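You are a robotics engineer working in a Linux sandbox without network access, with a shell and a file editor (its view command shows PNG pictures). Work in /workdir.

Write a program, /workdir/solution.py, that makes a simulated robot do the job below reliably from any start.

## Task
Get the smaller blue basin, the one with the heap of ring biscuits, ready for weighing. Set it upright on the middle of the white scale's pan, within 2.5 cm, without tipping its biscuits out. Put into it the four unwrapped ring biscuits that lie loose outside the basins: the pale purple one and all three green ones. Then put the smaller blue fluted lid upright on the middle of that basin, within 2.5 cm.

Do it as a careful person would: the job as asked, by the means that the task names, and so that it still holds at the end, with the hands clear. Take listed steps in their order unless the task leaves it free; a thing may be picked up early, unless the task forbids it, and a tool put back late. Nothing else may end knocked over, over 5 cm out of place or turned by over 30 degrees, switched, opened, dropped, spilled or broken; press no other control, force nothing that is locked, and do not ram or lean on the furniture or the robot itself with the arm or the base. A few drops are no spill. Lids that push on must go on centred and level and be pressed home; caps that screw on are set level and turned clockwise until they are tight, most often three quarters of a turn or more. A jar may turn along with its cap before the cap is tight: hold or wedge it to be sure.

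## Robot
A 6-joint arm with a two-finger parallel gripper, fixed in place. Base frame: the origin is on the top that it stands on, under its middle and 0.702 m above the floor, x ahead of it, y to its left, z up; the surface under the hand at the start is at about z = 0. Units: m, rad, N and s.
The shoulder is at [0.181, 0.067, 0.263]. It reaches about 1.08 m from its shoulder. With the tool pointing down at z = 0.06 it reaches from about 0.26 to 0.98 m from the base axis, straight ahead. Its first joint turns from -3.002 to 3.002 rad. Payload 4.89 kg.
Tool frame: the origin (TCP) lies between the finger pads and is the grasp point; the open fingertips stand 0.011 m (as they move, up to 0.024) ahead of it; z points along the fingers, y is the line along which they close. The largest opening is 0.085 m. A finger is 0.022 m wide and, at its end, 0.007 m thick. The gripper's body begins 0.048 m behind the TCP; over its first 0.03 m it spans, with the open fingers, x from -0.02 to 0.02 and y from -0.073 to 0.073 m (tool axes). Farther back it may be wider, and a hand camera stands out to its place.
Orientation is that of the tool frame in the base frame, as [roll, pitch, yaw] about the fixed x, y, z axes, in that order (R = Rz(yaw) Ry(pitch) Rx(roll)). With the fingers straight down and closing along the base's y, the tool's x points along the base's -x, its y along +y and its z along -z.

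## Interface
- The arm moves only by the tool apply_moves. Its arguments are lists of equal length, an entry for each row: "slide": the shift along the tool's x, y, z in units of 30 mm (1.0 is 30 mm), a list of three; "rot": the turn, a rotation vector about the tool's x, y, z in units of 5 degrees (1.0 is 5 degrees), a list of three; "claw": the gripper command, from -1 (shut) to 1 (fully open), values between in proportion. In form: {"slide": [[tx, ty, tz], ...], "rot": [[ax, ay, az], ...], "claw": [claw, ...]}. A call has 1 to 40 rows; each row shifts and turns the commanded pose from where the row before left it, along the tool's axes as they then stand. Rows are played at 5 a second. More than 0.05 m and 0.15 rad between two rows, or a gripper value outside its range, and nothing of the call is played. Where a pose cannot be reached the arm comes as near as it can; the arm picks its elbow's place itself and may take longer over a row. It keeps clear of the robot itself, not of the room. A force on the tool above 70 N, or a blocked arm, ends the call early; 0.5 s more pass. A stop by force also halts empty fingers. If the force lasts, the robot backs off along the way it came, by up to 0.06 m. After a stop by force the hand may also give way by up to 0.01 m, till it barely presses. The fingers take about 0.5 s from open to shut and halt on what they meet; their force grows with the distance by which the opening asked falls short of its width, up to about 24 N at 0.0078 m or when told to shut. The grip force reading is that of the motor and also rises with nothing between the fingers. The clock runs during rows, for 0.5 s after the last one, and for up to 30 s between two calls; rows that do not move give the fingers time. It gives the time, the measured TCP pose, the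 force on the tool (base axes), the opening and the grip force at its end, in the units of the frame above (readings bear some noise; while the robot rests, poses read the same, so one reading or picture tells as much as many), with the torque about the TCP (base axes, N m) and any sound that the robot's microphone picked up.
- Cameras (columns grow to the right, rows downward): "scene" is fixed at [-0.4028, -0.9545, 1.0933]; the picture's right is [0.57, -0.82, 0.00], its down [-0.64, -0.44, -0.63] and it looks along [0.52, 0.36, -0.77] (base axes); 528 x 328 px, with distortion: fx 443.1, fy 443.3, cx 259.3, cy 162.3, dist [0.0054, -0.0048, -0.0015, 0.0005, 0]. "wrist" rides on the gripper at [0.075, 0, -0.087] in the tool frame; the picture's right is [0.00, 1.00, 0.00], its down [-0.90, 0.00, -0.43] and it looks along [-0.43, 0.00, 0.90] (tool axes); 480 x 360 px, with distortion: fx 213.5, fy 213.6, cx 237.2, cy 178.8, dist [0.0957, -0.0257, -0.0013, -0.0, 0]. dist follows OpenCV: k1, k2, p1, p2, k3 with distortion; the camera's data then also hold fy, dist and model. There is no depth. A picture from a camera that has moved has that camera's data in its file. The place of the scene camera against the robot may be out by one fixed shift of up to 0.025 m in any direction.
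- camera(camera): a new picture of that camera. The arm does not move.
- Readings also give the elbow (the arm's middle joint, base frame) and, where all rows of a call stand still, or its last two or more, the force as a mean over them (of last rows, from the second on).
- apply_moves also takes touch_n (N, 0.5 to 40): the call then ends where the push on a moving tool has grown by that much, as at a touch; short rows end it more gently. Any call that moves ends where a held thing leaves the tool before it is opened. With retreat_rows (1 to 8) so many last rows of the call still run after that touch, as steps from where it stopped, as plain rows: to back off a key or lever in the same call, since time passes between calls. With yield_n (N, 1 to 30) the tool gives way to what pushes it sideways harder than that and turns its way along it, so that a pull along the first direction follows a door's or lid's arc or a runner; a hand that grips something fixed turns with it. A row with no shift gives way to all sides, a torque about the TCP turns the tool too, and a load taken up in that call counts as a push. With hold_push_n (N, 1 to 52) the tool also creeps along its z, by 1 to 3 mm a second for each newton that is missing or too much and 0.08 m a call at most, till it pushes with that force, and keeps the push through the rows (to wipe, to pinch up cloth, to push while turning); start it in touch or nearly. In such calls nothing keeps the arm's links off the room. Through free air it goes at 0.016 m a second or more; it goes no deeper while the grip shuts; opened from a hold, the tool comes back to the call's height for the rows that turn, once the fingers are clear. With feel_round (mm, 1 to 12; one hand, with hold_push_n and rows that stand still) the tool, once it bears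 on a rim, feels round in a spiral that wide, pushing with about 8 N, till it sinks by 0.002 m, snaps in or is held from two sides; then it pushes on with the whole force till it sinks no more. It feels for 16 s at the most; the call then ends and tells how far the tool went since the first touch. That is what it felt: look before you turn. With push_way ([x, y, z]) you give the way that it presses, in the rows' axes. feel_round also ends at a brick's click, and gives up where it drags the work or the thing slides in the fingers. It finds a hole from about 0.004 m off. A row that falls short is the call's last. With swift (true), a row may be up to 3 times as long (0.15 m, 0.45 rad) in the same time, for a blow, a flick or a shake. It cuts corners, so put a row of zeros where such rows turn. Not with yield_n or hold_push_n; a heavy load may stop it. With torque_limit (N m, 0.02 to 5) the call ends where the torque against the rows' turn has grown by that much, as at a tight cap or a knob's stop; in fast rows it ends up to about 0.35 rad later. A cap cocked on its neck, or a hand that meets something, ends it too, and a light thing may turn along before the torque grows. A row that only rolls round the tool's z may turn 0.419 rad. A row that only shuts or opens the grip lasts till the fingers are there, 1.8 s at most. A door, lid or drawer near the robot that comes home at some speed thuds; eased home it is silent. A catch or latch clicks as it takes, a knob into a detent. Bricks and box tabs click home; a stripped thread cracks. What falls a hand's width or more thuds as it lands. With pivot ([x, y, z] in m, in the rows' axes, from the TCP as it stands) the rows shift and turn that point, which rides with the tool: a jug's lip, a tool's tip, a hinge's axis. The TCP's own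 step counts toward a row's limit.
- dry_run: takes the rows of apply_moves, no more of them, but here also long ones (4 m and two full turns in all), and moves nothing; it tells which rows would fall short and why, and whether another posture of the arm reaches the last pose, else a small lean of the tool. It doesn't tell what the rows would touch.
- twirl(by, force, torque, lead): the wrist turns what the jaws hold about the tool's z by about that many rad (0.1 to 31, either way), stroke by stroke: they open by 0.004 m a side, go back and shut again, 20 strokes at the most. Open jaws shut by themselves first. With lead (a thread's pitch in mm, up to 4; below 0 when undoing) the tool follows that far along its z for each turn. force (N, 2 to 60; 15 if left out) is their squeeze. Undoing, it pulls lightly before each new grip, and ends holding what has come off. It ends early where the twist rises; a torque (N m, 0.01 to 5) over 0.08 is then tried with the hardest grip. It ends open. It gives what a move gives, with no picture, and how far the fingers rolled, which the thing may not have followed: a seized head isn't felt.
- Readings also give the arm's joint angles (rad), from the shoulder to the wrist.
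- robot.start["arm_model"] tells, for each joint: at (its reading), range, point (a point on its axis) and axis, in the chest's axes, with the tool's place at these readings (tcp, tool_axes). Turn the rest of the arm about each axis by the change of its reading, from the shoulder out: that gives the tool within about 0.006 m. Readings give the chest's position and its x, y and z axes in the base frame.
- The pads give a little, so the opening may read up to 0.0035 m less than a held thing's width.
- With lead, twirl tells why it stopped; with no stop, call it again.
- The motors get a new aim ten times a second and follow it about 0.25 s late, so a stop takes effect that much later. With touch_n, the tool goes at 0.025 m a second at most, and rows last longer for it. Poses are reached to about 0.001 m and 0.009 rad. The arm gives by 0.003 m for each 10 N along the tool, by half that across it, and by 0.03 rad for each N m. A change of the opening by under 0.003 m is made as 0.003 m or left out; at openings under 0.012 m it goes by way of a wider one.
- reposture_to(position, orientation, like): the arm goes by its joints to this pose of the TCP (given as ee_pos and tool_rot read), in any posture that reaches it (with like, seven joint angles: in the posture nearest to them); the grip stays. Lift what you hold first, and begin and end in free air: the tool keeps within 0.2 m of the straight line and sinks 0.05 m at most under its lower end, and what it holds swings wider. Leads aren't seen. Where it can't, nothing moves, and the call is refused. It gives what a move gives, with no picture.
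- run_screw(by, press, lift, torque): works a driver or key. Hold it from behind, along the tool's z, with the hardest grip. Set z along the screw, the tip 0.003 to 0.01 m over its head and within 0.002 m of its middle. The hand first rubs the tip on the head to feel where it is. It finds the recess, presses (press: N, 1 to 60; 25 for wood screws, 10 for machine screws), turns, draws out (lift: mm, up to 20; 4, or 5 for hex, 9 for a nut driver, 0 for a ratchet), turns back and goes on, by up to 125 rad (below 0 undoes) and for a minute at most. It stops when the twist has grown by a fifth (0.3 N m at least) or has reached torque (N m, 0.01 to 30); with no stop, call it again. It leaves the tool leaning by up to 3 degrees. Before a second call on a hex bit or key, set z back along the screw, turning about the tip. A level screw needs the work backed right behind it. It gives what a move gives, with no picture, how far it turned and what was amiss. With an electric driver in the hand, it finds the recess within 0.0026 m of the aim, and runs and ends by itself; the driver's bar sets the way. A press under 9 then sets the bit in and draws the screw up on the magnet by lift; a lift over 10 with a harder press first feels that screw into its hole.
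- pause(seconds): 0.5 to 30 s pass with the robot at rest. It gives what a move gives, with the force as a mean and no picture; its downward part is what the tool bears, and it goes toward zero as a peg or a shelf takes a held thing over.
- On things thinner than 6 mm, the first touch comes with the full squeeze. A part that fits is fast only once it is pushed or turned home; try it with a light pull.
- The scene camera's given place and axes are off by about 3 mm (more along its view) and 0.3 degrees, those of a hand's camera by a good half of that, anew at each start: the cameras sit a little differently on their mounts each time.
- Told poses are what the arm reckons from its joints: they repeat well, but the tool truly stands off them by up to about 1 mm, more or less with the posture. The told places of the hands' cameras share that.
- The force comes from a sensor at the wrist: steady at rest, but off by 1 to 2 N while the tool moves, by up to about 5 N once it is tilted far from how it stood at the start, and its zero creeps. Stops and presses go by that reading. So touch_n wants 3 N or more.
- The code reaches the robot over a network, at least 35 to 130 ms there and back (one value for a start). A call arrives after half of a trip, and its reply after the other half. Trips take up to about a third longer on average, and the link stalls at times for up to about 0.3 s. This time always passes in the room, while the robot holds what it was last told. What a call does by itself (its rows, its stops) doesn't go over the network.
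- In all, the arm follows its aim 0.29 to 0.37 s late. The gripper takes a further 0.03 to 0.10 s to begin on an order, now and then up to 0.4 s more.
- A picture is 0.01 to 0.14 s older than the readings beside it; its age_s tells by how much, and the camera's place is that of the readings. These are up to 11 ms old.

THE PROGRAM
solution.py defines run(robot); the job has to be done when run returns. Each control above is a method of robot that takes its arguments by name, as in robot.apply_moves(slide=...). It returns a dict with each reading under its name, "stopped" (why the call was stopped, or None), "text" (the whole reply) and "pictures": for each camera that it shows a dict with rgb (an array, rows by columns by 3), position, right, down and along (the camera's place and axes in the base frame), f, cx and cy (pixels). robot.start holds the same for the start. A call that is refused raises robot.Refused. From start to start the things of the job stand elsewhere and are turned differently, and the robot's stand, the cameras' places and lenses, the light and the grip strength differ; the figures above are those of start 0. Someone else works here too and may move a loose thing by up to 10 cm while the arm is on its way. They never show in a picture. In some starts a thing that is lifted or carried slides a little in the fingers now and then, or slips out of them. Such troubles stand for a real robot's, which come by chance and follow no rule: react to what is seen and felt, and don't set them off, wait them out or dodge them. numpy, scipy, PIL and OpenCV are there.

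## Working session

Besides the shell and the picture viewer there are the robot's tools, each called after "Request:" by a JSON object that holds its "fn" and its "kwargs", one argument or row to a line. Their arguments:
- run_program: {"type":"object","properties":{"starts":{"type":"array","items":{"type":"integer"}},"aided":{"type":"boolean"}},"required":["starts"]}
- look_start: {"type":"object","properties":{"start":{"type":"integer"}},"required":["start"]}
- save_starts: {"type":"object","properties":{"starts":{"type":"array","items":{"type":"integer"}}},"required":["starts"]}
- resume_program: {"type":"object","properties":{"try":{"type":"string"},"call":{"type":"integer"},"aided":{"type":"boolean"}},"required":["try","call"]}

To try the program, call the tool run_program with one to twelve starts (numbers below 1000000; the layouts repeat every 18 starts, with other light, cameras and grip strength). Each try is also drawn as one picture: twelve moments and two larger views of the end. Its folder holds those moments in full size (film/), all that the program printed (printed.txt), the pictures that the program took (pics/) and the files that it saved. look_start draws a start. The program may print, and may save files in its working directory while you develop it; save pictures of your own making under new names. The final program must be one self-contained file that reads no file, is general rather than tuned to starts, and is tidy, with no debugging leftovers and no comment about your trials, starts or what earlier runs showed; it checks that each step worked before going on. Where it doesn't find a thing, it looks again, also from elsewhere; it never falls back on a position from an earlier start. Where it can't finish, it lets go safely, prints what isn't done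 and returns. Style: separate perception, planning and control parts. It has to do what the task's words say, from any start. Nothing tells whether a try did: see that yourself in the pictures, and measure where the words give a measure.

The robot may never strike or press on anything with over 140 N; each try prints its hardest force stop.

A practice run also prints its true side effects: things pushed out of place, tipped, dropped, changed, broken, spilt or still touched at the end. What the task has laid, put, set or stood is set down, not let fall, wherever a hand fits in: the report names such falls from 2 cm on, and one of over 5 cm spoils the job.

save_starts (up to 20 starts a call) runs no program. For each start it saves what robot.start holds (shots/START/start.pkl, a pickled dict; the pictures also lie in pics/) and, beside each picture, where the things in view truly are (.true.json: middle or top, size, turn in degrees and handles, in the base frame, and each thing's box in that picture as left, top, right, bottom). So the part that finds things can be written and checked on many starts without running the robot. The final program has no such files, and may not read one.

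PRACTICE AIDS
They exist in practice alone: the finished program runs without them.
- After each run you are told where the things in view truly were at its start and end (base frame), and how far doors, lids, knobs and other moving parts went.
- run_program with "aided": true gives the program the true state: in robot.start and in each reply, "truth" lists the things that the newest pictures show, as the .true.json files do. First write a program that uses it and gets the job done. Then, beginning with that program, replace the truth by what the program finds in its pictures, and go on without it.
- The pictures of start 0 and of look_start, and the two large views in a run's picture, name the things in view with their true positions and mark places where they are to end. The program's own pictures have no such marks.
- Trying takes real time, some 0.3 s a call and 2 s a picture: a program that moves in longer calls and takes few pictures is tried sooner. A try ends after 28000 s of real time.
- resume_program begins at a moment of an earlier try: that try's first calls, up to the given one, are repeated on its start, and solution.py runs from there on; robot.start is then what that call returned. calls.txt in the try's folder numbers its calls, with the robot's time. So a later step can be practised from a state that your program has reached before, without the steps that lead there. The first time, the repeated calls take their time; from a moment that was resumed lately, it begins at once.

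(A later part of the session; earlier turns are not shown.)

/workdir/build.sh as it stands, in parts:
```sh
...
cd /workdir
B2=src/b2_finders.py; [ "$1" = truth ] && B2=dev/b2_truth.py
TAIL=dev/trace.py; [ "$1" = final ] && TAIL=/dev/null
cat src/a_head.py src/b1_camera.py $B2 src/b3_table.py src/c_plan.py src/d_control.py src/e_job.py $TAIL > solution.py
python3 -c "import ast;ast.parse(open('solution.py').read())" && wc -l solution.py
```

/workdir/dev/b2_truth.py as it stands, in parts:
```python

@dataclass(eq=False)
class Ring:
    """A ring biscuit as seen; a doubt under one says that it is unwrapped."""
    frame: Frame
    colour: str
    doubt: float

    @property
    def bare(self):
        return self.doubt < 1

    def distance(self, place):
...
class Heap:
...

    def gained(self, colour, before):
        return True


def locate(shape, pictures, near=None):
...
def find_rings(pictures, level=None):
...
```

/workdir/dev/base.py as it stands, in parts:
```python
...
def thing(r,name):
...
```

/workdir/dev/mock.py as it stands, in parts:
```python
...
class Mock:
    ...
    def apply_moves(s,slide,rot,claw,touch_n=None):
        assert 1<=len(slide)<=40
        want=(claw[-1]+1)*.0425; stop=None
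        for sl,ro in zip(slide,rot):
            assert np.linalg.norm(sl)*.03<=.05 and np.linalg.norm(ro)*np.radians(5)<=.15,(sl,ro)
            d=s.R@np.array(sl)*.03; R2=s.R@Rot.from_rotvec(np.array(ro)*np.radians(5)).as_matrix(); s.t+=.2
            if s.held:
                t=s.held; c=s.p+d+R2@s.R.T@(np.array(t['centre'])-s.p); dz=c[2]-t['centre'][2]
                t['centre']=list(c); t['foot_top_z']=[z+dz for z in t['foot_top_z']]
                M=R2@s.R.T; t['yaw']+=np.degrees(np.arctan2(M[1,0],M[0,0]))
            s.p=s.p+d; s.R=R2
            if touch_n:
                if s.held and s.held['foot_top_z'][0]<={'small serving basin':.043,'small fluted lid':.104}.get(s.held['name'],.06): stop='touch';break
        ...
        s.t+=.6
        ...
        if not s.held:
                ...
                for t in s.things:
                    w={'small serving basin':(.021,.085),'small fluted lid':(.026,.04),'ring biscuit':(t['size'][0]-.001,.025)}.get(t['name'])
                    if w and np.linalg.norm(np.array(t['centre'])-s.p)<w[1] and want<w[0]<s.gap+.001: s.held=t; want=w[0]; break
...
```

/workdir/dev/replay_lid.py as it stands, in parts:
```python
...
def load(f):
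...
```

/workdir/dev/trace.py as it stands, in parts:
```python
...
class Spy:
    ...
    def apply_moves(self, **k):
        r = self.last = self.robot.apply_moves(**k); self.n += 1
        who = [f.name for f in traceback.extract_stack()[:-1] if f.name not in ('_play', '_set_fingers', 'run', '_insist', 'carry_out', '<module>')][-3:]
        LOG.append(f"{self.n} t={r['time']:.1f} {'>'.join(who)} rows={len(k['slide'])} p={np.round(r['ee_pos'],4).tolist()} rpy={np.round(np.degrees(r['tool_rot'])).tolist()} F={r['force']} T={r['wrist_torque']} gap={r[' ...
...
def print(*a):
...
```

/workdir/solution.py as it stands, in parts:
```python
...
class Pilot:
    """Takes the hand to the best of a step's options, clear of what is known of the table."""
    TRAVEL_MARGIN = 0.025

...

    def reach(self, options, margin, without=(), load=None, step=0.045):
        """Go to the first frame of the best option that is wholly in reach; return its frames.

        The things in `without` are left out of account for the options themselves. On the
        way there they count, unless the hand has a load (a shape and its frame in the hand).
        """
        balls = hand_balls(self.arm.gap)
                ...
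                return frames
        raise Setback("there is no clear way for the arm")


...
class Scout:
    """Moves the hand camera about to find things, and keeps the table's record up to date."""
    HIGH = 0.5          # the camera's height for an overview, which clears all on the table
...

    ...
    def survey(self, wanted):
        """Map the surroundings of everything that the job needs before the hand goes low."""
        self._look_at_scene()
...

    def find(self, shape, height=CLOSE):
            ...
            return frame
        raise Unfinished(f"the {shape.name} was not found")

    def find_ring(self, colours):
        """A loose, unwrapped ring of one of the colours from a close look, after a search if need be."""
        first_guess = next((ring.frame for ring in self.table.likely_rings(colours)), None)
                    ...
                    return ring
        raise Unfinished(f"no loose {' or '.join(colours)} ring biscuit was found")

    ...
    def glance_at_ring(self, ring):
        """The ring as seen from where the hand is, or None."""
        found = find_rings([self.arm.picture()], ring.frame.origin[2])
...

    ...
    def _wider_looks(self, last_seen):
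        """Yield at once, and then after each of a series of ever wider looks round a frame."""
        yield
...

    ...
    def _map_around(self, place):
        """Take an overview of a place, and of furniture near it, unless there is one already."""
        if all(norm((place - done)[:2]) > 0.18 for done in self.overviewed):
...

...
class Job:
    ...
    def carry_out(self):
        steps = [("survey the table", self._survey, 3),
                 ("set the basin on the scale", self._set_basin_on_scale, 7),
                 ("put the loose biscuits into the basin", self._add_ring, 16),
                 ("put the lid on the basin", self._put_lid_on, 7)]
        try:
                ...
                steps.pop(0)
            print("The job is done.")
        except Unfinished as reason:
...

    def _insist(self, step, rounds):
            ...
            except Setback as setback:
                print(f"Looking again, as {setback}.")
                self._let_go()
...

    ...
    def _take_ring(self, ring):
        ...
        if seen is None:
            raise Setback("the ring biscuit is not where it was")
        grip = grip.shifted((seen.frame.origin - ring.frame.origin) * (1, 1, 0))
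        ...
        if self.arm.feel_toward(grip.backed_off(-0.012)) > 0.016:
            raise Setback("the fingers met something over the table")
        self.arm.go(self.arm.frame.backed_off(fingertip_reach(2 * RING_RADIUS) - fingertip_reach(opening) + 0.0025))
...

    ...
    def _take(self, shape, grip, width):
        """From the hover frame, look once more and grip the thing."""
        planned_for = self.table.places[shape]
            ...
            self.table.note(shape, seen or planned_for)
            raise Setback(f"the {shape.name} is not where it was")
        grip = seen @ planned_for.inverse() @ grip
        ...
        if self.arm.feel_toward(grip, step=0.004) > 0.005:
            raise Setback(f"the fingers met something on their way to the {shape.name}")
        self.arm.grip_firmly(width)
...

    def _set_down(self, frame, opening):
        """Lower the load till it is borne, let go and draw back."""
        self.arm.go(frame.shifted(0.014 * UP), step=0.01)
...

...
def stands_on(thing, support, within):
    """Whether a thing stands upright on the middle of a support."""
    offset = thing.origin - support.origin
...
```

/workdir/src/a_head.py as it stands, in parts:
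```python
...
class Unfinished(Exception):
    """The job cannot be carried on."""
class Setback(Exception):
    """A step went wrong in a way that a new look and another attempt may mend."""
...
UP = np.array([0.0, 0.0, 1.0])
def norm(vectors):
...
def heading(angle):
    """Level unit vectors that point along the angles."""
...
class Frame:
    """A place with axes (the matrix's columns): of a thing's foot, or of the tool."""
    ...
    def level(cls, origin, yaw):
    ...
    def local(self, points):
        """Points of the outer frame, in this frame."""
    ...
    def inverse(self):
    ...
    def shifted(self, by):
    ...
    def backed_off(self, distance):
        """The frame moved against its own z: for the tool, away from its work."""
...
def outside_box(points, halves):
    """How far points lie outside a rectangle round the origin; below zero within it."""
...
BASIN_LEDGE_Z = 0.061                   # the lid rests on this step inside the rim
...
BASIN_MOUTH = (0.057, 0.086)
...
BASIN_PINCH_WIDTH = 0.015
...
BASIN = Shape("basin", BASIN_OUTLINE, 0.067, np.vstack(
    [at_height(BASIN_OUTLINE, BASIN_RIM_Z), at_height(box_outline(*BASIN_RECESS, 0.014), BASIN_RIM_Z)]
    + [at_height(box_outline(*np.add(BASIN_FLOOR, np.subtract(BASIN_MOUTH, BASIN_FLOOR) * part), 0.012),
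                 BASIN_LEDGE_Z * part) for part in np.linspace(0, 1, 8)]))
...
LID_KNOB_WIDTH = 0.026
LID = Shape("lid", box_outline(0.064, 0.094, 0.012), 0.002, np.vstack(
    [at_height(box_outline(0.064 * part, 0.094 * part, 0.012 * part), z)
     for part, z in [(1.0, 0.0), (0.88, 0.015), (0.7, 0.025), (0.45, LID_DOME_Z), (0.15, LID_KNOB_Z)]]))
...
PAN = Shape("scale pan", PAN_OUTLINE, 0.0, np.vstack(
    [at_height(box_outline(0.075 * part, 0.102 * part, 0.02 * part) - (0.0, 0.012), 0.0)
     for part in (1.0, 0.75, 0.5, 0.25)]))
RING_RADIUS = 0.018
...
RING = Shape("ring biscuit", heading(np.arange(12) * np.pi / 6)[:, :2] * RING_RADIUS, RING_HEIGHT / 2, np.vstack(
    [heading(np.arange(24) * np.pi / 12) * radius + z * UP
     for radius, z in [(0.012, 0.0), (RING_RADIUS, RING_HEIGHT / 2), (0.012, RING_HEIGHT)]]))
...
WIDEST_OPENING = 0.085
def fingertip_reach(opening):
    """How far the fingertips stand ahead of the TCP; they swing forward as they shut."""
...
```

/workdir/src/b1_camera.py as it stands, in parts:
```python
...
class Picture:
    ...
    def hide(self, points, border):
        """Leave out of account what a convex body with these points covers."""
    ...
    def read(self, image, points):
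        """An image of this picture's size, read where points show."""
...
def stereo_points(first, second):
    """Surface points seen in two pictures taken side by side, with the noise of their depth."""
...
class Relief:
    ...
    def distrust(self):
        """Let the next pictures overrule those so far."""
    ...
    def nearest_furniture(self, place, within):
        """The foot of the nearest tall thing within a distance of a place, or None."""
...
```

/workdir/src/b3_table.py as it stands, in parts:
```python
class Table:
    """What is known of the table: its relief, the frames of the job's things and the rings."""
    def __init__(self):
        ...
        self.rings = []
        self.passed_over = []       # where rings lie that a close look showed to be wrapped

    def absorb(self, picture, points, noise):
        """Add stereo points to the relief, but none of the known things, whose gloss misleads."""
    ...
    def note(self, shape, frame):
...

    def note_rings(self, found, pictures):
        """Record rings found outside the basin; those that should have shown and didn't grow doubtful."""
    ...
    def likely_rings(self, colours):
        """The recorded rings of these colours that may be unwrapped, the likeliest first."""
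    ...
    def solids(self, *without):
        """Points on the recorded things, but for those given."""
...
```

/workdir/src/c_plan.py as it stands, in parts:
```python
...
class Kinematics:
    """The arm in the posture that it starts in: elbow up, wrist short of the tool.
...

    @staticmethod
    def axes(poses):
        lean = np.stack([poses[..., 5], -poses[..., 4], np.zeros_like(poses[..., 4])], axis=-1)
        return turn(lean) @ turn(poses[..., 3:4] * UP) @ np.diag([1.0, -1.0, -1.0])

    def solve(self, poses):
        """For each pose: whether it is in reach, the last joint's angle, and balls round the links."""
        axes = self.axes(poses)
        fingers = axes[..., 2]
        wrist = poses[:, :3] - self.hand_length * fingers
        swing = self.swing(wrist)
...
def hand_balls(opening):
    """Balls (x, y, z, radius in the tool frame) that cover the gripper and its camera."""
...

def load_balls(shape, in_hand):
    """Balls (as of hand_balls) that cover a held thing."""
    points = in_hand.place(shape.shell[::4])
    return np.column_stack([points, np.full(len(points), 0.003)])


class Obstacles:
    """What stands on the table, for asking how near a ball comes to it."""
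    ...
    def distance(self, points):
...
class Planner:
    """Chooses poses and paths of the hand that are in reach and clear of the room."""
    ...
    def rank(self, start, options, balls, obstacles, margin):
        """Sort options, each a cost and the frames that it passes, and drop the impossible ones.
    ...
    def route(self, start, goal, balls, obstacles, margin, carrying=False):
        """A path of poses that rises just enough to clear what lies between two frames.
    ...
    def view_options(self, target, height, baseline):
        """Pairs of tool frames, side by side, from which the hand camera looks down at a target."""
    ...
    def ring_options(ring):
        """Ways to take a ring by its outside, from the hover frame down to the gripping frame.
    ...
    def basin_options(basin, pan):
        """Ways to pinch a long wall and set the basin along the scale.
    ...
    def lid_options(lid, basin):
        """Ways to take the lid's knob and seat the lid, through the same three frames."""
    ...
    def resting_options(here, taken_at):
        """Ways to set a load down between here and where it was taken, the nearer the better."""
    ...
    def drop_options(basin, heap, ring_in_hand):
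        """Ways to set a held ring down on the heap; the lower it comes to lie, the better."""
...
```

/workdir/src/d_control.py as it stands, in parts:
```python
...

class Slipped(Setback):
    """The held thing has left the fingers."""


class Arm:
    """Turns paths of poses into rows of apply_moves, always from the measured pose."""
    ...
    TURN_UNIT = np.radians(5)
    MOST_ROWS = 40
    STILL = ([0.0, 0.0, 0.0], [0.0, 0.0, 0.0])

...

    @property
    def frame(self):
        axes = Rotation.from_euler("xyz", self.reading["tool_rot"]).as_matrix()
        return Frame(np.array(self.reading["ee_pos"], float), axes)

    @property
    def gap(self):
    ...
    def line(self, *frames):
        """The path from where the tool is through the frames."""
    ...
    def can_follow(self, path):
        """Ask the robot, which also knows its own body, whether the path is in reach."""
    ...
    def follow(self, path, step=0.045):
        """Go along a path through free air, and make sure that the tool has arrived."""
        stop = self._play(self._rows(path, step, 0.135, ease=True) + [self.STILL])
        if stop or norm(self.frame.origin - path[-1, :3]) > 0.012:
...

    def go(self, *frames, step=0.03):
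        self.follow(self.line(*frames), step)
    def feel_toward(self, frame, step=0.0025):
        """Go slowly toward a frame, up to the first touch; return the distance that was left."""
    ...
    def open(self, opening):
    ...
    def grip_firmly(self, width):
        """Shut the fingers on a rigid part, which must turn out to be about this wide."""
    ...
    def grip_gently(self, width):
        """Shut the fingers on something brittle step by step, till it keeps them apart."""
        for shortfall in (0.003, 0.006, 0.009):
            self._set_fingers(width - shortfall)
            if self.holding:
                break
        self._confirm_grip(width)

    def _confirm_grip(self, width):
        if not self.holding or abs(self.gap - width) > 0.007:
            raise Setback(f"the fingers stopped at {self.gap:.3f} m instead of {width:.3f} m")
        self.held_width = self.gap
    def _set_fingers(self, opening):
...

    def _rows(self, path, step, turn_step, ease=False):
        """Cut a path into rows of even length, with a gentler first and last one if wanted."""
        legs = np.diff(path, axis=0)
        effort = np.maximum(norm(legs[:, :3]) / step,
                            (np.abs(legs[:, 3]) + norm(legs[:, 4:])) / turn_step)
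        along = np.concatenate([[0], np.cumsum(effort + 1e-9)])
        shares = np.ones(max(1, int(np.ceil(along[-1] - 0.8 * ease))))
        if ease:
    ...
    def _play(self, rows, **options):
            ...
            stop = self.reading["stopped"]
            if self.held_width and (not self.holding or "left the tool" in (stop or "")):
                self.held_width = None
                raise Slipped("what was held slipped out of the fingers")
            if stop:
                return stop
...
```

```bash
cd /workdir && ls runs/003_start0 runs/005_start7 runs/006_start0 runs/007_start0 runs/009_start17| tr '\n' ' '; python3 - <<'EOF'
import pickle,glob,json
for f in ['runs/005_start7/v00.pkl']+sorted(glob.glob('runs/005_start7/v*.pkl'))[:1]+sorted(glob.glob('runs/007_start0/v*.pkl'))[:1]:
    try:
        d=pickle.load(open(f,'rb')); print(f,type(d),list(d.keys()))
    except Exception as e: print(e)
d=pickle.load(open('runs/008_start0/p016.pkl','rb'))
for t in d['truth']: print(t)
EOF
```

```text
runs/003_start0: calls.txt film film.png pics printed.txt solution.py v0.pkl v1.pkl v2.pkl v3.pkl v4.pkl v5.pkl v6.pkl v7.pkl v8.pkl v9.pkl  runs/005_start7: calls.txt film film.png pics printed.txt solution.py v0.pkl v1.pkl v2.pkl v3.pkl v4.pkl v5.pkl v6.pkl v7.pkl v8.pkl v9.pkl  runs/006_start0: calls.txt film film.png pics printed.txt solution.py v0.pkl v1.pkl v10.pkl v11.pkl v12.pkl v13.pkl v14.pkl v15.pkl v16.pkl v17.pkl v18.pkl v19.pkl v2.pkl v20.pkl v21.pkl v22.pkl v23.pkl v24.pkl v25.pkl v3.pkl v4.pkl v5.pkl v6.pkl v7.pkl v8.pkl v9.pkl  runs/007_start0: calls.txt film film.png pics printed.txt solution.py v0.pkl v1.pkl v2.pkl v3.pkl v4.pkl v5.pkl  runs/009_start17: calls.txt film film.png pics printed.txt solution.py v0.pkl v1.pkl v10.pkl v11.pkl v12.pkl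 v13.pkl v14.pkl v15.pkl v16.pkl v17.pkl v18.pkl v19.pkl v2.pkl v3.pkl v4.pkl v5.pkl v6.pkl v7.pkl v8.pkl v9.pkl [Errno 2] No such file or directory: 'runs/005_start7/v00.pkl'
runs/005_start7/v0.pkl <class 'dict'> ['stopped', 'text', 'taken', 'truth', 'pictures', 'ee_pos', 'tool_rot', 'q']
runs/007_start0/v0.pkl <class 'dict'> ['stopped', 'text', 'taken', 'truth', 'pictures', 'ee_pos', 'tool_rot', 'gap']
{'name': 'small serving basin', 'centre': [0.379, -0.406, 0.034], 'size': [0.163, 0.244, 0.068], 'yaw': 135.0, 'tilt': 0, 'foot_top_z': [0.0, 0.068]}
{'name': 'scale pan', 'top': [0.16, -0.8, 0.043], 'size': [0.128, 0.128], 'yaw': 16.0}
{'name': 'ring biscuit', 'centre': [0.578, -0.38, 0.007], 'size': [0.034, 0.034, 0.014], 'yaw': -92.0, 'tilt': 0, 'foot_top_z': [0.0, 0.014]}
{'name': 'ring biscuit', 'centre': [0.674, -0.535, 0.008], 'size': [0.037, 0.037, 0.015], 'yaw': -13.0, 'tilt': 0, 'foot_top_z': [0.0, 0.015]}
{'name': 'ring biscuit', 'centre': [0.187, -0.581, 0.014], 'size': [0.037, 0.037, 0.015], 'yaw': 149.0, 'tilt': 0, 'foot_top_z': [0.006, 0.021]}
{'name': 'ring biscuit', 'centre': [0.478, -0.485, 0.008], 'size': [0.037, 0.037, 0.015], 'yaw': 17.0, 'tilt': 0, 'foot_top_z': [0.0, 0.015]}
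{'name': 'small fluted lid', 'centre': [0.335, -0.73, 0.028], 'size': [0.128, 0.188, 0.043], 'yaw': 132.0, 'tilt': 0, 'foot_top_z': [0.006, 0.049], 'handles': [[0.335, -0.73, 0.042]]}
{'name': 'rubber scrap', 'centre': [0.165, -0.637, 0.008], 'size': [0.023, 0.03, 0.003], 'yaw': 135.0, 'tilt': 0, 'foot_top_z': [0.006, 0.009]}
{'name': 'four-ring packet', 'centre': [0.406, -0.622, 0.012], 'size': [0.067, 0.072, 0.014], 'yaw': 128.0, 'tilt': 3, 'foot_top_z': [0.003, 0.021]}
{'name': 'ring biscuit', 'centre': [0.317, -0.427, 0.019], 'size': [0.037, 0.037, 0.015], 'yaw': -38.0, 'tilt': 50, 'foot_top_z': [-0.003, 0.041]}
{'name': 'ring biscuit', 'centre': [0.376, -0.429, 0.03], 'size': [0.037, 0.037, 0.015], 'yaw': 149.0, 'tilt': 52, 'foot_top_z': [0.005, 0.055]}
{'name': 'ring biscuit', 'centre': [0.361, -0.452, 0.011], 'size': [0.037, 0.037, 0.015], 'yaw': -28.0, 'tilt': 0, 'foot_top_z': [0.003, 0.018]}
{'name': 'ring biscuit', 'centre': [0.349, -0.404, 0.026], 'size': [0.037, 0.037, 0.015], 'yaw': -145.0, 'tilt': 0, 'foot_top_z': [0.018, 0.033]}
{'name': 'ring biscuit', 'centre': [0.335, -0.412, 0.011], 'size': [0.037, 0.037, 0.015], 'yaw': 32.0, 'tilt': 0, 'foot_top_z': [0.003, 0.018]}
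{'name': 'digital scale', 'centre': [0.164, -0.815, 0.024], 'size': [0.162, 0.217, 0.036], 'yaw': 16.0, 'tilt': 0, 'foot_top_z': [0.006, 0.043]}
{'name': 'ring biscuit', 'centre': [0.394, -0.415, 0.017], 'size': [0.037, 0.037, 0.015], 'yaw': -118.0, 'tilt': 33, 'foot_top_z': [-0.003, 0.037]}
```

```bash
cd /workdir && python3 - <<'EOF'
def sub(path, old, new, count=1):
    s=open(path).read(); assert old in s, (path, old); open(path,'w').write(s.replace(old,new,count))
p='src/d_control.py'
sub(p,'''class Slipped(Setback):
    """The held thing has left the fingers."""


''','')
sub(p,'''    @property
    def holding(self):
        """Whether something keeps the fingers wider than they were asked to be."""
        return self.gap > self.opening + (0.0015 if self.opening else 0.006)

''','')
sub(p,'''    def go(self, *frames, step=0.03):''','''    def carry(self, path, step):
        """Follow a path leg by leg, and make sure after each that the load sits as it did."""
        along = np.concatenate([[0], np.cumsum(self._efforts(path, step, self.TURN_STEP))])
        legs = np.minimum(along / along[-1], 0.999) * np.ceil(along[-1] / self.ROWS_A_LEG) // 1
        for leg in np.unique(legs[1:]):
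            self.follow(np.vstack([self.line(), path[1:][legs[1:] == leg]]), step)
            before, self.held_width = self.held_width, self.gap
            if abs(self.gap - before) > 0.002:
                raise Setback("what is held has slid in the fingers")

    def go(self, *frames, step=0.03):''')
sub(p,'self._rows(path, step, 0.135, ease=True)','self._rows(path, step, self.TURN_STEP, ease=True)')
sub(p,'''    MOST_ROWS = 40
''','''    TURN_STEP = 0.135
    MOST_ROWS = 40
    ROWS_A_LEG = 8
''')
sub(p,'''        for shortfall in (0.003, 0.006, 0.009):
            self._set_fingers(width - shortfall)
            if self.holding:
                break
        self._confirm_grip(width)

    def _confirm_grip(self, width):
        if not self.holding or abs(self.gap - width) > 0.007:
''','''        for shortfall in (0.002, 0.005, 0.008):
            self._set_fingers(width - shortfall)
            if self._blocked():
                break
        self._confirm_grip(width)

    def _blocked(self):
        return self.gap > self.opening + 0.0016

    def _confirm_grip(self, width):
        if not self._blocked() or abs(self.gap - width) > 0.006:
''')
sub(p,'''    def _rows(self, path, step, turn_step, ease=False):
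        """Cut a path into rows of even length, with a gentler first and last one if wanted."""
        legs = np.diff(path, axis=0)
        effort = np.maximum(norm(legs[:, :3]) / step,
                            (np.abs(legs[:, 3]) + norm(legs[:, 4:])) / turn_step)
        along = np.concatenate([[0], np.cumsum(effort + 1e-9)])
''','''    @staticmethod
    def _efforts(path, step, turn_step):
        """How many rows it takes from each pose of a path to the next."""
        moves = np.diff(path, axis=0)
        return np.maximum(norm(moves[:, :3]) / step, (np.abs(moves[:, 3]) + norm(moves[:, 4:])) / turn_step) + 1e-9

    def _rows(self, path, step, turn_step, ease=False):
        """Cut a path into rows of even length, with a gentler first and last one if wanted."""
        along = np.concatenate([[0], np.cumsum(self._efforts(path, step, turn_step))])
''')
sub(p,'''            if self.held_width and (not self.holding or "left the tool" in (stop or "")):
                self.held_width = None
                raise Slipped("what was held slipped out of the fingers")
''','''            if self.held_width and (self.gap < (self.held_width + self.opening) / 2 or "left the tool" in (stop or "")):
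                self.held_width = None
                raise Setback("what was held slipped out of the fingers")
''')
sub('src/c_plan.py','''def load_balls(shape, in_hand):
    """Balls (as of hand_balls) that cover a held thing."""
    points = in_hand.place(shape.shell[::4])
    return np.column_stack([points, np.full(len(points), 0.003)])
''','''@dataclass
class Load:
    """A thing in the hand: its frame there, and the tool's frame when it was taken."""
    shape: Shape
    in_hand: Frame
    taken_at: Frame

    def balls(self):
        points = self.in_hand.place(self.shape.shell[::3])
        return np.column_stack([points, np.full(len(points), 0.003)])
''')
sub('dev/b2_truth.py','''    def gained(self, colour, before):
        return True''','''    def has_grown(self, before):
        return True''')
EOF
cat > src/e_job.py <<'EOF'


class Pilot:
    """Takes the hand to the best of a step's options, clear of what is known of the table."""
    TRAVEL_MARGIN = 0.025
    CARRY_MARGIN = 0.018

    def __init__(self, arm, planner, table):
        self.arm = arm
        self.planner = planner
        self.table = table

    def reach(self, options, margin, without=(), load=None):
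        """Go to the first frame of the best option that is wholly in reach; return its frames.

        The things in `without` are left out of account for the options themselves. On the
        way there they count, unless the hand has a load.
        """
        balls = hand_balls(self.arm.gap)
        at_work = Obstacles(self.table.relief, self.table.solids(*without))
        if load:
            balls, on_the_way, room = np.vstack([balls, load.balls()]), at_work, self.CARRY_MARGIN
        else:
            on_the_way, room = Obstacles(self.table.relief, self.table.solids()), self.TRAVEL_MARGIN
        for frames in self.planner.rank(self.arm.frame, options, balls, at_work, margin)[:12]:
            path = self.planner.route(self.arm.frame, frames[0], balls, on_the_way, room, bool(load))
            if path is not None and self.arm.can_follow(np.vstack([path, self.arm.line(*frames)[1:]])):
                if load:
                    self.arm.carry(path, step=0.035 if load.shape is RING else 0.025)
                else:
                    self.arm.follow(path)
                return frames
        raise Setback("there is no clear way for the arm")


# ======================================================================================
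# The job
# ======================================================================================

class Scout:
    """Moves the hand camera about to find things, and keeps the table's record up to date."""
    HIGH = 0.5          # the camera's height for an overview, which clears all on the table
    CLOSE = 0.27

    def __init__(self, arm, planner, pilot, table):
        self.arm = arm
        self.planner = planner
        self.pilot = pilot
        self.table = table
        self.overviewed = []

    def survey(self, wanted):
        """Map the surroundings of everything that the job needs before the hand goes low."""
        self._look_at_scene()
        raised = self.arm.line(self.arm.frame.shifted(UP * (self.HIGH - 0.1 - self.arm.frame.origin[2])))
        if raised[1, 2] > raised[0, 2] and self.arm.can_follow(raised):
            self.arm.follow(raised)
        self.find(PAN, self.HIGH)
        rings = [ring for colour, count in wanted.items() for ring in self.table.likely_rings([colour])[:count]]
        places = [ring.frame.origin for ring in rings] + [frame.origin for frame in self.table.places.values()]
        while places:
            places.sort(key=lambda place: -norm(place - self.arm.frame.origin))
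            self._map_around(places.pop())

    def find(self, shape, height=CLOSE):
        """The frame of a thing, from a look of its own or after a search, unless that is known."""
        if shape in self.table.checked:
            return self.table.places[shape]
        for _ in self._wider_looks(self.table.places.get(shape)):
            guess = self.table.places.get(shape)
            if guess is None:
                continue
            if height < self.HIGH:
                self._map_around(guess.origin)
            pictures = self._take_pair(guess.origin, height)
            frame = locate(shape, pictures, guess)
            if frame is None:
                del self.table.places[shape]
                self._map(pictures, guess.origin, height)
                continue
            self.table.note(shape, frame)
            points, noise = self._map(pictures, guess.origin, height)
            if shape is BASIN:
                self.table.heap = Heap.seen(frame, pictures[0], points, noise)
            self.table.checked.add(shape)
            return frame
        raise Unfinished(f"the {shape.name} was not found")

    def find_ring(self, colours):
        """A loose, unwrapped ring of one of the colours from a close look, after a search if need be."""
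        first_guess = next((ring.frame for ring in self.table.likely_rings(colours)), None)
        for _ in self._wider_looks(first_guess):
            while guesses := self.table.likely_rings(colours):
                ring = self._check_ring(guesses[0])
                if ring:
                    return ring
        raise Unfinished(f"no loose {' or '.join(colours)} ring biscuit was found")

    def glance(self, shape, guess, load=None):
        """A thing's frame from where the hand is, past its load if it has one, or None."""
        picture = self.arm.picture()
        if load:
            picture.hide((self.arm.frame @ load.in_hand).place(load.shape.shell), 5)
        return locate(shape, [picture], guess)

    def glance_at_ring(self, ring):
        """The ring as seen from where the hand is, or None."""
        found = find_rings([self.arm.picture()], ring.frame.origin[2])
        found = [other for other in found if other.colour == ring.colour and other.distance(ring.frame.origin) < 0.012]
        return found[0] if found else None

    def _check_ring(self, guess):
        place = guess.frame.origin
        self._map_around(place)
        pictures = self._take_pair(place, self.CLOSE)
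        self._map(pictures, place, self.CLOSE)
        self.table.rings = [ring for ring in self.table.rings if ring is not guess]
        found = find_rings(pictures)
        self.table.note_rings(found, pictures)
        near = [ring for ring in found if ring in self.table.rings and ring.distance(place) < 0.05]
        self.table.passed_over += [ring.frame.origin for ring in near if not ring.bare]
        near = [ring for ring in near if ring.bare and ring.colour == guess.colour]
        return min(near, key=lambda ring: ring.distance(place), default=None)

    def _wider_looks(self, last_seen):
        """Yield at once, and then after each of a series of ever wider looks round a frame."""
        yield
        middle = (last_seen or self.table.places.get(BASIN) or self.arm.frame).origin * (1, 1, 0)
        self._overview(middle)
        yield
        self._look_at_scene()
        yield
        for place in middle + 0.3 * heading(np.arange(6) * np.pi / 3):
            if 0.3 < norm(place - self.planner.kinematics.base * (1, 1, 0)) < 1.0:
                try:
                    self._overview(place)
                except Setback:
                    continue
                yield

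    def _look_at_scene(self):
        self._note_all([self.arm.picture("scene")])

    def _map_around(self, place):
        """Take an overview of a place, and of furniture near it, unless there is one already."""
        if all(norm((place - done)[:2]) > 0.18 for done in self.overviewed):
            self._overview(place * (1, 1, 0))
        furniture = self.table.relief.nearest_furniture(place, 0.25)
        if furniture is not None and all(norm((furniture - done)[:2]) > 0.12 for done in self.overviewed):
            self._overview(furniture)

    def _overview(self, target):
        self._map(self._take_pair(target, self.HIGH), target, self.HIGH)

    def _take_pair(self, target, height):
        """Two pictures of a place, taken side by side."""
        options = self.planner.view_options(target, height, baseline=0.02 + 0.08 * height)
        _, beside = self.pilot.reach(options, margin=0.04)
        first = self.arm.picture()
        self.arm.go(beside)
        return [first, self.arm.picture()]

    def _map(self, pictures, target, height):
        """Add a pair to the relief, and an overview's things to the record; return its points."""
        if height >= self.HIGH:
            self.overviewed.append(target)
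            self._note_all(pictures)
        points, noise = stereo_points(*pictures)
        self.table.absorb(pictures[0], points, noise)
        return points, noise

    def _note_all(self, pictures):
        for shape in (PAN, BASIN, LID):
            if shape not in self.table.checked and (frame := locate(shape, pictures, self.table.places.get(shape))):
                self.table.note(shape, frame)
        self.table.note_rings(find_rings(pictures), pictures)


class Handler:
    """Takes things up and sets them down again, by sight and by touch."""
    LIFT = 0.028                # of a load over what it is taken from or set on
    BASIN_OPENING = 0.042
    LID_OPENING = LID_KNOB_WIDTH + 0.02
    RING_OPENING = 2 * RING_RADIUS + 0.02

    def __init__(self, arm, planner, pilot, scout, table):
        self.arm = arm
        self.planner = planner
        self.pilot = pilot
        self.scout = scout
        self.table = table
        self.load = None

    def set_basin_on_pan(self):
        basin, pan = self.table.places[BASIN], self.table.places[PAN]
        self.arm.open(self.BASIN_OPENING)
        _, grip, berth = self.pilot.reach(self.planner.basin_options(basin, pan), 0.006, without=[BASIN])
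        self._take(BASIN, grip, BASIN_PINCH_WIDTH)
        self.arm.carry(self.arm.line(self.arm.frame.shifted(self.LIFT * UP)), step=0.012)
        self.scout.glance(BASIN, self.arm.frame @ self.load.in_hand)
        self.arm.picture("scene")
        self.pilot.reach([(0, [berth.shifted(self.LIFT * UP)])], 0.01, [BASIN, self.table.heap], self.load)
        self.scout.glance(PAN, pan, self.load)
        self.arm.picture("scene")
        self._set_down(berth, self.BASIN_OPENING)

    def take_ring(self, ring):
        self.arm.open(self.RING_OPENING)
        grip = self.pilot.reach(self.planner.ring_options(ring.frame), 0.012, without=[ring])[-1]
        seen = self.scout.glance_at_ring(ring)
        if seen is None:
            raise Setback("the ring biscuit is not where it was")
        grip = grip.shifted((seen.frame.origin - ring.frame.origin) * (1, 1, 0))
        self.arm.go(grip.backed_off(0.018))
        if self.arm.feel_toward(grip.backed_off(-0.012)) > 0.016:
            raise Setback("the fingers met something over the table")
        swing = fingertip_reach(2 * RING_RADIUS) - fingertip_reach(self.RING_OPENING)
        self.arm.go(self.arm.frame.backed_off(swing + 0.0025))
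        self.arm.grip_gently(2 * RING_RADIUS)
        self.table.rings.remove(ring)
        self.load = Load(RING, grip.inverse() @ seen.frame, self.arm.frame)

    def lay_ring_in_basin(self):
        self.arm.go(self.arm.frame.shifted(self.LIFT * UP), step=0.015)
        for _ in range(3):
            basin = self.table.places[BASIN]
            options = self.planner.drop_options(basin, self.table.heap.relief, self.load.in_hand)
            over, rest = self.pilot.reach(options, 0.006, [self.table.heap], self.load)
            seen = self.scout.glance(BASIN, basin, self.load)
            if seen is None or norm((seen.origin - basin.origin)[:2]) < 0.006:
                break
            self.table.note(BASIN, seen)
        self.arm.go(rest.shifted(0.02 * UP), step=0.02)
        self.arm.feel_toward(rest.shifted(-0.01 * UP), step=0.002)
        self._release(self.arm.gap + 0.008)
        self.arm.go(over)

    def put_lid_on_basin(self):
        lid, basin = self.table.places[LID], self.table.places[BASIN]
        self.arm.open(self.LID_OPENING)
        _, grip, seat = self.pilot.reach(self.planner.lid_options(lid, basin), 0.006, without=[LID])
        self._take(LID, grip, LID_KNOB_WIDTH)
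        start, way_out = self.arm.frame, self.planner.way_out(lid, basin)
        over = seat.shifted(self.LIFT * UP)
        self.arm.go(start.shifted(0.045 * UP), start.shifted(0.06 * UP + way_out),
                    start.shifted((over.origin[2] - start.origin[2]) * UP + way_out), step=0.015)
        self.scout.glance(LID, self.arm.frame @ self.load.in_hand)
        self.pilot.reach([(0, [over])], 0.01, [LID], self.load)
        self.scout.glance(BASIN, basin, self.load)
        self.table.checked.discard(BASIN)
        self._set_down(seat, self.LID_OPENING)

    def let_go(self):
        """Set what is held down on bare table, let go and draw back."""
        for move in (self._carry_to_bare_table, self._lower, self._draw_back):
            try:
                move()
            except Setback as setback:
                print(f"While letting go, {setback}.")

    def _take(self, shape, grip, width):
        """From the hover frame, look once more and grip the thing."""
        planned_for = self.table.places[shape]
        seen = self.scout.glance(shape, planned_for)
        self.table.note(shape, seen or planned_for)
        if seen is None or norm(seen.origin - planned_for.origin) > 0.015:
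            raise Setback(f"the {shape.name} is not where it was")
        grip = seen @ planned_for.inverse() @ grip
        self.arm.go(grip.backed_off(0.03))
        if self.arm.feel_toward(grip, step=0.004) > 0.005:
            raise Setback(f"the fingers met something on their way to the {shape.name}")
        self.arm.grip_firmly(width)
        self.load = Load(shape, grip.inverse() @ seen, self.arm.frame)

    def _set_down(self, frame, opening):
        """Lower the load till it is borne, let go and draw back."""
        self.arm.feel_toward(frame.shifted(-0.012 * UP))
        self._release(opening)
        self.arm.go(self.arm.frame.backed_off(0.06))

    def _release(self, opening):
        """Open the fingers, and record where the load is to be looked for."""
        load, self.load = self.load, None
        if load:
            frame = self.arm.frame @ load.in_hand
            foot = frame.origin * (1, 1, 1 if self.arm.held_width else 0)
            self.table.note_let_go(load.shape, Frame.level(foot, frame.yaw))
        self.arm.open(opening)

    def _carry_to_bare_table(self):
        if self.arm.held_width:
            self.arm.go(self.arm.frame.shifted(0.04 * UP), step=0.015)
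            sagging = self.arm.frame.inverse() @ (self.arm.frame @ self.load.in_hand).shifted(-0.04 * UP)
            without = [self.load.shape] + [self.table.heap] * (self.load.shape is BASIN)
            self.pilot.reach(self.planner.resting_options(self.arm.frame, self.load.taken_at), 0.01, without,
                             Load(self.load.shape, sagging, self.load.taken_at))

    def _lower(self):
        if self.arm.held_width:
            self.arm.feel_toward(self.arm.frame.shifted(-self.arm.frame.origin[2] * UP), step=0.004)

    def _draw_back(self):
        self._release(min(max(self.arm.gap + 0.012, self.BASIN_OPENING), WIDEST_OPENING))
        self.arm.go(self.arm.frame.backed_off(0.05))


class Job:
    """Works at the first step that a look shows to be undone, till there is none."""
    MOST_ROUNDS = 30
    CENTRED = 0.012             # well within what the task allows

    def __init__(self, robot):
        kinematics = Kinematics(robot.start)
        arm, planner = Arm(robot, kinematics), Planner(kinematics)
        self.table = Table()
        pilot = Pilot(arm, planner, self.table)
        self.scout = Scout(arm, planner, pilot, self.table)
        self.handler = Handler(arm, planner, pilot, self.scout, self.table)
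        self.wanted = {"purple": 1, "green": 3}
        self.on_its_way = None      # the last ring's colour and the heap before it, till it is counted

    def carry_out(self):
        steps = [("find the scale", self._has_surveyed, lambda: self.scout.survey(self.wanted)),
                 ("set the basin on the scale", self._basin_is_on_scale, self.handler.set_basin_on_pan),
                 ("put the loose biscuits into the basin", self._rings_are_in, self._add_ring),
                 ("put the lid on the basin", self._lid_is_on, self.handler.put_lid_on_basin)]
        first_open, reason = 0, "too many attempts failed"
        for _ in range(self.MOST_ROUNDS):
            try:
                for first_open, (_, is_done, do) in enumerate(steps):
                    if not is_done():
                        do()
                        break
                else:
                    print("The job is done.")
                    return
            except Setback as setback:
                print(f"Looking again, as {setback}.")
                self.handler.let_go()
                self.table.relief.distrust()
            except Unfinished as unfinished:
                reason = unfinished
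                self.handler.let_go()
                break
        print(f"Stopped, as {reason}. Not done: {'; '.join(step[0] for step in steps[first_open:])}.")

    def _has_surveyed(self):
        return PAN in self.table.checked

    def _basin_is_on_scale(self):
        return stands_on(self.scout.find(BASIN), self.table.places[PAN], self.CENTRED)

    def _rings_are_in(self):
        if self.on_its_way:
            self._count_ring(*self.on_its_way)
            self.on_its_way = None
        return not any(self.wanted.values())

    def _add_ring(self):
        ring = self.scout.find_ring([colour for colour, count in self.wanted.items() if count])
        self.handler.take_ring(ring)
        self.on_its_way = ring.colour, self.table.heap
        self.table.checked.discard(BASIN)
        self.handler.lay_ring_in_basin()

    def _count_ring(self, colour, heap_before):
        """Count a ring that was let go in the basin, or fell into it; any other is to be looked for."""
        frame = self.table.ring_let_go
        beyond_mouth = outside_box(self.table.places[BASIN].local(frame.origin), BASIN_MOUTH)
        laid_in = beyond_mouth < 0 and frame.origin[2] > 0
        if laid_in or beyond_mouth < 0.1 and self.table.heap.has_grown(heap_before):
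            self.wanted[colour] -= 1
        else:
            self.table.rings.append(Ring(frame, colour, doubt=-1))

    def _lid_is_on(self):
        return stands_on(self.scout.find(LID), self.table.places[BASIN].shifted(BASIN_LEDGE_Z * UP), 0.005)


def stands_on(thing, support, within):
    """Whether a thing stands upright on the middle of a support."""
    offset = thing.origin - support.origin
    return norm(offset[:2]) < within and abs(offset[2]) < 0.012 and thing.tilt < np.radians(5)


def run(robot):
    Job(robot).carry_out()
EOF
python3 - <<'EOF'
def sub(path, old, new, count=1):
    s=open(path).read(); assert old in s, (path, old); open(path,'w').write(s.replace(old,new,count))
sub('/workdir/src/b3_table.py','''    def note_rings(self''','''    def note_let_go(self, shape, frame):
        if shape is RING:
            self.ring_let_go = frame
        else:
            self.note(shape, frame)

    def note_rings(self''')
sub('/workdir/src/b3_table.py','''        self.passed_over = []''','''        self.ring_let_go = None     # where the last ring left the fingers
        self.passed_over = []''')
sub('/workdir/dev/mock.py',"'small serving basin':(.021,.085)","'small serving basin':(.015,.085)")
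sub('/workdir/dev/trace.py',"'_insist', ","")
EOF
./build.sh truth && time python3 dev/mock.py 0 1 2 3 4 5 6 7 8 > /tmp/mockA.txt 2>&1 & cd /workdir; sleep 1; time python3 dev/mock.py 9 10 11 12 13 14 15 16 17 > /tmp/mockB.txt 2>&1; wait; cat /tmp/mockA.txt /tmp/mockB.txt
```

```text
1359 solution.py
start 0
The job is done.
calls 205 time 214.79999999999714 cpu 6.4
start 1
The job is done.
calls 194 time 203.1999999999976 cpu 11.5
start 2
The job is done.
calls 199 time 208.79999999999734 cpu 16.9
start 3
The job is done.
calls 199 time 209.59999999999738 cpu 22.1
start 4
calls 38 time 28.199999999999964 cpu 23.7
Traceback (most recent call last):
  File "/workdir/dev/mock.py", line 55, in <module>
    S.LOG.clear(); print('start',k); S.run(m); os.replace('log.txt',f'log{k}.txt')
                                     ~~~~~^^^
  File "/workdir/solution.py", line 1356, in run
    _run(spy)
    ~~~~^^^^^
  File "/workdir/solution.py", line 1301, in run
    Job(robot).carry_out()
    ~~~~~~~~~~~~~~~~~~~~^^
  File "/workdir/solution.py", line 1246, in carry_out
    do()
    ~~^^
  File "/workdir/solution.py", line 1110, in set_basin_on_pan
    self.arm.open(self.BASIN_OPENING)
    ~~~~~~~~~~~~~^^^^^^^^^^^^^^^^^^^^
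  File "/workdir/solution.py", line 850, in open
    self._set_fingers(opening)
    ~~~~~~~~~~~~~~~~~^^^^^^^^^
  File "/workdir/solution.py", line 875, in _set_fingers
    self._play([self.STILL] * 2)
    ~~~~~~~~~~^^^^^^^^^^^^^^^^^^
  File "/workdir/solution.py", line 905, in _play
    self.reading = self.robot.apply_moves(**self._arguments(rows[first:first + self.MOST_ROWS]), **options)
                   ~~~~~~~~~~~~~~~~~~~~~~^^^^^^^^^^^^^^^^^^^^^^^^^^^^^^^^^^^^^^^^^^^^^^^^^^^^^^^^^^^^^^^^^^
  File "/workdir/solution.py", line 1318, in apply_moves
    r = self.last = self.robot.apply_moves(**k); self.n += 1
                    ~~~~~~~~~~~~~~~~~~~~~~^^^^^
  File "/workdir/dev/mock.py", line 38, in apply_moves
    w={'small serving basin':(.015,.085),'small fluted lid':(.026,.04),'ring biscuit':(t['size'][0]-.001,.025)}.get(t['name'])
                                                                                       ~^^^^^^^^
KeyError: 'size'
start 9
The job is done.
calls 200 time 212.99999999999716 cpu 6.0
start 10
The job is done.
calls 199 time 208.3999999999974 cpu 11.4
start 11
calls 33 time 24.999999999999964 cpu 12.6
Traceback (most recent call last):
  File "/workdir/dev/mock.py", line 55, in <module>
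    S.LOG.clear(); print('start',k); S.run(m); os.replace('log.txt',f'log{k}.txt')
                                     ~~~~~^^^
  File "/workdir/solution.py", line 1356, in run
    _run(spy)
    ~~~~^^^^^
  File "/workdir/solution.py", line 1301, in run
    Job(robot).carry_out()
    ~~~~~~~~~~~~~~~~~~~~^^
  File "/workdir/solution.py", line 1246, in carry_out
    do()
    ~~^^
  File "/workdir/solution.py", line 1110, in set_basin_on_pan
    self.arm.open(self.BASIN_OPENING)
    ~~~~~~~~~~~~~^^^^^^^^^^^^^^^^^^^^
  File "/workdir/solution.py", line 850, in open
    self._set_fingers(opening)
    ~~~~~~~~~~~~~~~~~^^^^^^^^^
  File "/workdir/solution.py", line 875, in _set_fingers
    self._play([self.STILL] * 2)
    ~~~~~~~~~~^^^^^^^^^^^^^^^^^^
  File "/workdir/solution.py", line 905, in _play
    self.reading = self.robot.apply_moves(**self._arguments(rows[first:first + self.MOST_ROWS]), **options)
                   ~~~~~~~~~~~~~~~~~~~~~~^^^^^^^^^^^^^^^^^^^^^^^^^^^^^^^^^^^^^^^^^^^^^^^^^^^^^^^^^^^^^^^^^^
  File "/workdir/solution.py", line 1318, in apply_moves
    r = self.last = self.robot.apply_moves(**k); self.n += 1
                    ~~~~~~~~~~~~~~~~~~~~~~^^^^^
  File "/workdir/dev/mock.py", line 38, in apply_moves
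    w={'small serving basin':(.015,.085),'small fluted lid':(.026,.04),'ring biscuit':(t['size'][0]-.001,.025)}.get(t['name'])
                                                                                       ~^^^^^^^^
KeyError: 'size'
real	0m12.720s
user	0m11.153s
sys	0m1.573s

real	0m23.876s
user	0m20.909s
sys	0m2.826s
```

```bash
cd /workdir && sed -i "s/(t\['size'\]\[0\]-.001,.025)/(t.get('size',[0])[0]-.001,.025)/" dev/mock.py && (python3 dev/mock.py 4 5 6 7 8 > /tmp/mockA.txt 2>&1 & python3 dev/mock.py 11 12 13 14 15 16 17 > /tmp/mockB.txt 2>&1; wait; cat /tmp/mockA.txt /tmp/mockB.txt | tr '\n' ' '); for k in 0 1 2 3 4 5 6 7 8 9 10 11 12 13 14 15 16 17; do grep "grip_firmly" /tmp/mock/log$k.txt | head -1 | cut -c1-130; done
```

```text
start 4 The job is done. calls 205 time 213.19999999999715 cpu 5.9 start 5 The job is done. calls 200 time 210.3999999999973 cpu 11.1 start 6 The job is done. calls 195 time 209.19999999999735 cpu 16.1 start 7 The job is done. calls 199 time 211.99999999999721 cpu 21.3 start 8 The job is done. calls 199 time 206.79999999999745 cpu 27.1 start 11 The job is done. calls 199 time 210.3999999999973 cpu 5.5 start 12 The job is done. calls 205 time 217.19999999999706 cpu 10.8 start 13 The job is done. calls 199 time 210.7999999999973 cpu 16.0 start 14 The job is done. calls 199 time 207.1999999999975 cpu 21.3 start 15 The job is done. calls 205 time 217.199999999997 cpu 26.9 start 16 The job is done. calls 204 time 213.59999999999712 cpu 32.6 start 17 The job is done. calls 199 time 208.1999999999974 cpu 38.2 45 t=38.0 set_basin_on_pan>_take>grip_firmly rows=2 p=[0.4233, -0.4503, 0.0542] rpy=[-145.0, 0.0, 45.0] F=0 T=0 gap=0.015 sq=0  
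35 t=29.6 set_basin_on_pan>_take>grip_firmly rows=2 p=[0.2987, -0.3977, 0.0542] rpy=[145.0, 0.0, 45.0] F=0 T=0 gap=0.015 sq=0  
40 t=33.8 set_basin_on_pan>_take>grip_firmly rows=2 p=[0.3697, -0.3977, 0.0542] rpy=[145.0, -0.0, 45.0] F=0 T=0 gap=0.015 sq=0  
40 t=36.4 set_basin_on_pan>_take>grip_firmly rows=2 p=[0.4583, -0.4863, 0.0542] rpy=[-145.0, -0.0, 45.0] F=0 T=0 gap=0.015 sq=0  
45 t=37.8 set_basin_on_pan>_take>grip_firmly rows=2 p=[0.4583, -0.4863, 0.0542] rpy=[-145.0, 0.0, 45.0] F=0 T=0 gap=0.015 sq=0  
40 t=33.4 set_basin_on_pan>_take>grip_firmly rows=2 p=[0.3697, -0.3977, 0.0542] rpy=[145.0, -0.0, 45.0] F=0 T=0 gap=0.015 sq=0  
35 t=32.4 set_basin_on_pan>_take>grip_firmly rows=2 p=[0.6177, -0.02, 0.0542] rpy=[-145.0, -0.0, 90.0] F=0 T=0 gap=0.015 sq=0  
40 t=37.8 set_basin_on_pan>_take>grip_firmly rows=2 p=[0.4177, -0.019, 0.0542] rpy=[-145.0, -0.0, 90.0] F=0 T=0 gap=0.015 sq=0  
40 t=34.0 set_basin_on_pan>_take>grip_firmly rows=2 p=[0.4583, -0.4863, 0.0542] rpy=[-145.0, 0.0, 45.0] F=0 T=0 gap=0.015 sq=0  
40 t=36.0 set_basin_on_pan>_take>grip_firmly rows=2 p=[0.4233, -0.4503, 0.0542] rpy=[-145.0, 0.0, 45.0] F=0 T=0 gap=0.015 sq=0  
40 t=33.6 set_basin_on_pan>_take>grip_firmly rows=2 p=[0.2987, -0.3977, 0.0542] rpy=[145.0, -0.0, 45.0] F=0 T=0 gap=0.015 sq=0  
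40 t=35.4 set_basin_on_pan>_take>grip_firmly rows=2 p=[0.3873, -0.4153, 0.0542] rpy=[-145.0, -0.0, 45.0] F=0 T=0 gap=0.015 sq=0  
45 t=39.0 set_basin_on_pan>_take>grip_firmly rows=2 p=[0.4233, -0.4503, 0.0542] rpy=[-145.0, 0.0, 45.0] F=0 T=0 gap=0.015 sq=0  
40 t=35.6 set_basin_on_pan>_take>grip_firmly rows=2 p=[0.4233, -0.4503, 0.0542] rpy=[-145.0, 0.0, 45.0] F=0 T=0 gap=0.015 sq=0  
40 t=34.4 set_basin_on_pan>_take>grip_firmly rows=2 p=[0.4583, -0.4863, 0.0542] rpy=[-145.0, 0.0, 45.0] F=0 T=0 gap=0.015 sq=0  
45 t=38.6 set_basin_on_pan>_take>grip_firmly rows=2 p=[0.3873, -0.4153, 0.0542] rpy=[-145.0, 0.0, 45.0] F=0 T=0 gap=0.015 sq=0  
45 t=37.6 set_basin_on_pan>_take>grip_firmly rows=2 p=[0.3873, -0.4153, 0.0542] rpy=[-145.0, 0.0, 45.0] F=0 T=0 gap=0.015 sq=0  
40 t=35.0 set_basin_on_pan>_take>grip_firmly rows=2 p=[0.3697, -0.3977, 0.0542] rpy=[145.0, 0.0, 45.0] F=0 T=0 gap=0.015 sq=0  
```

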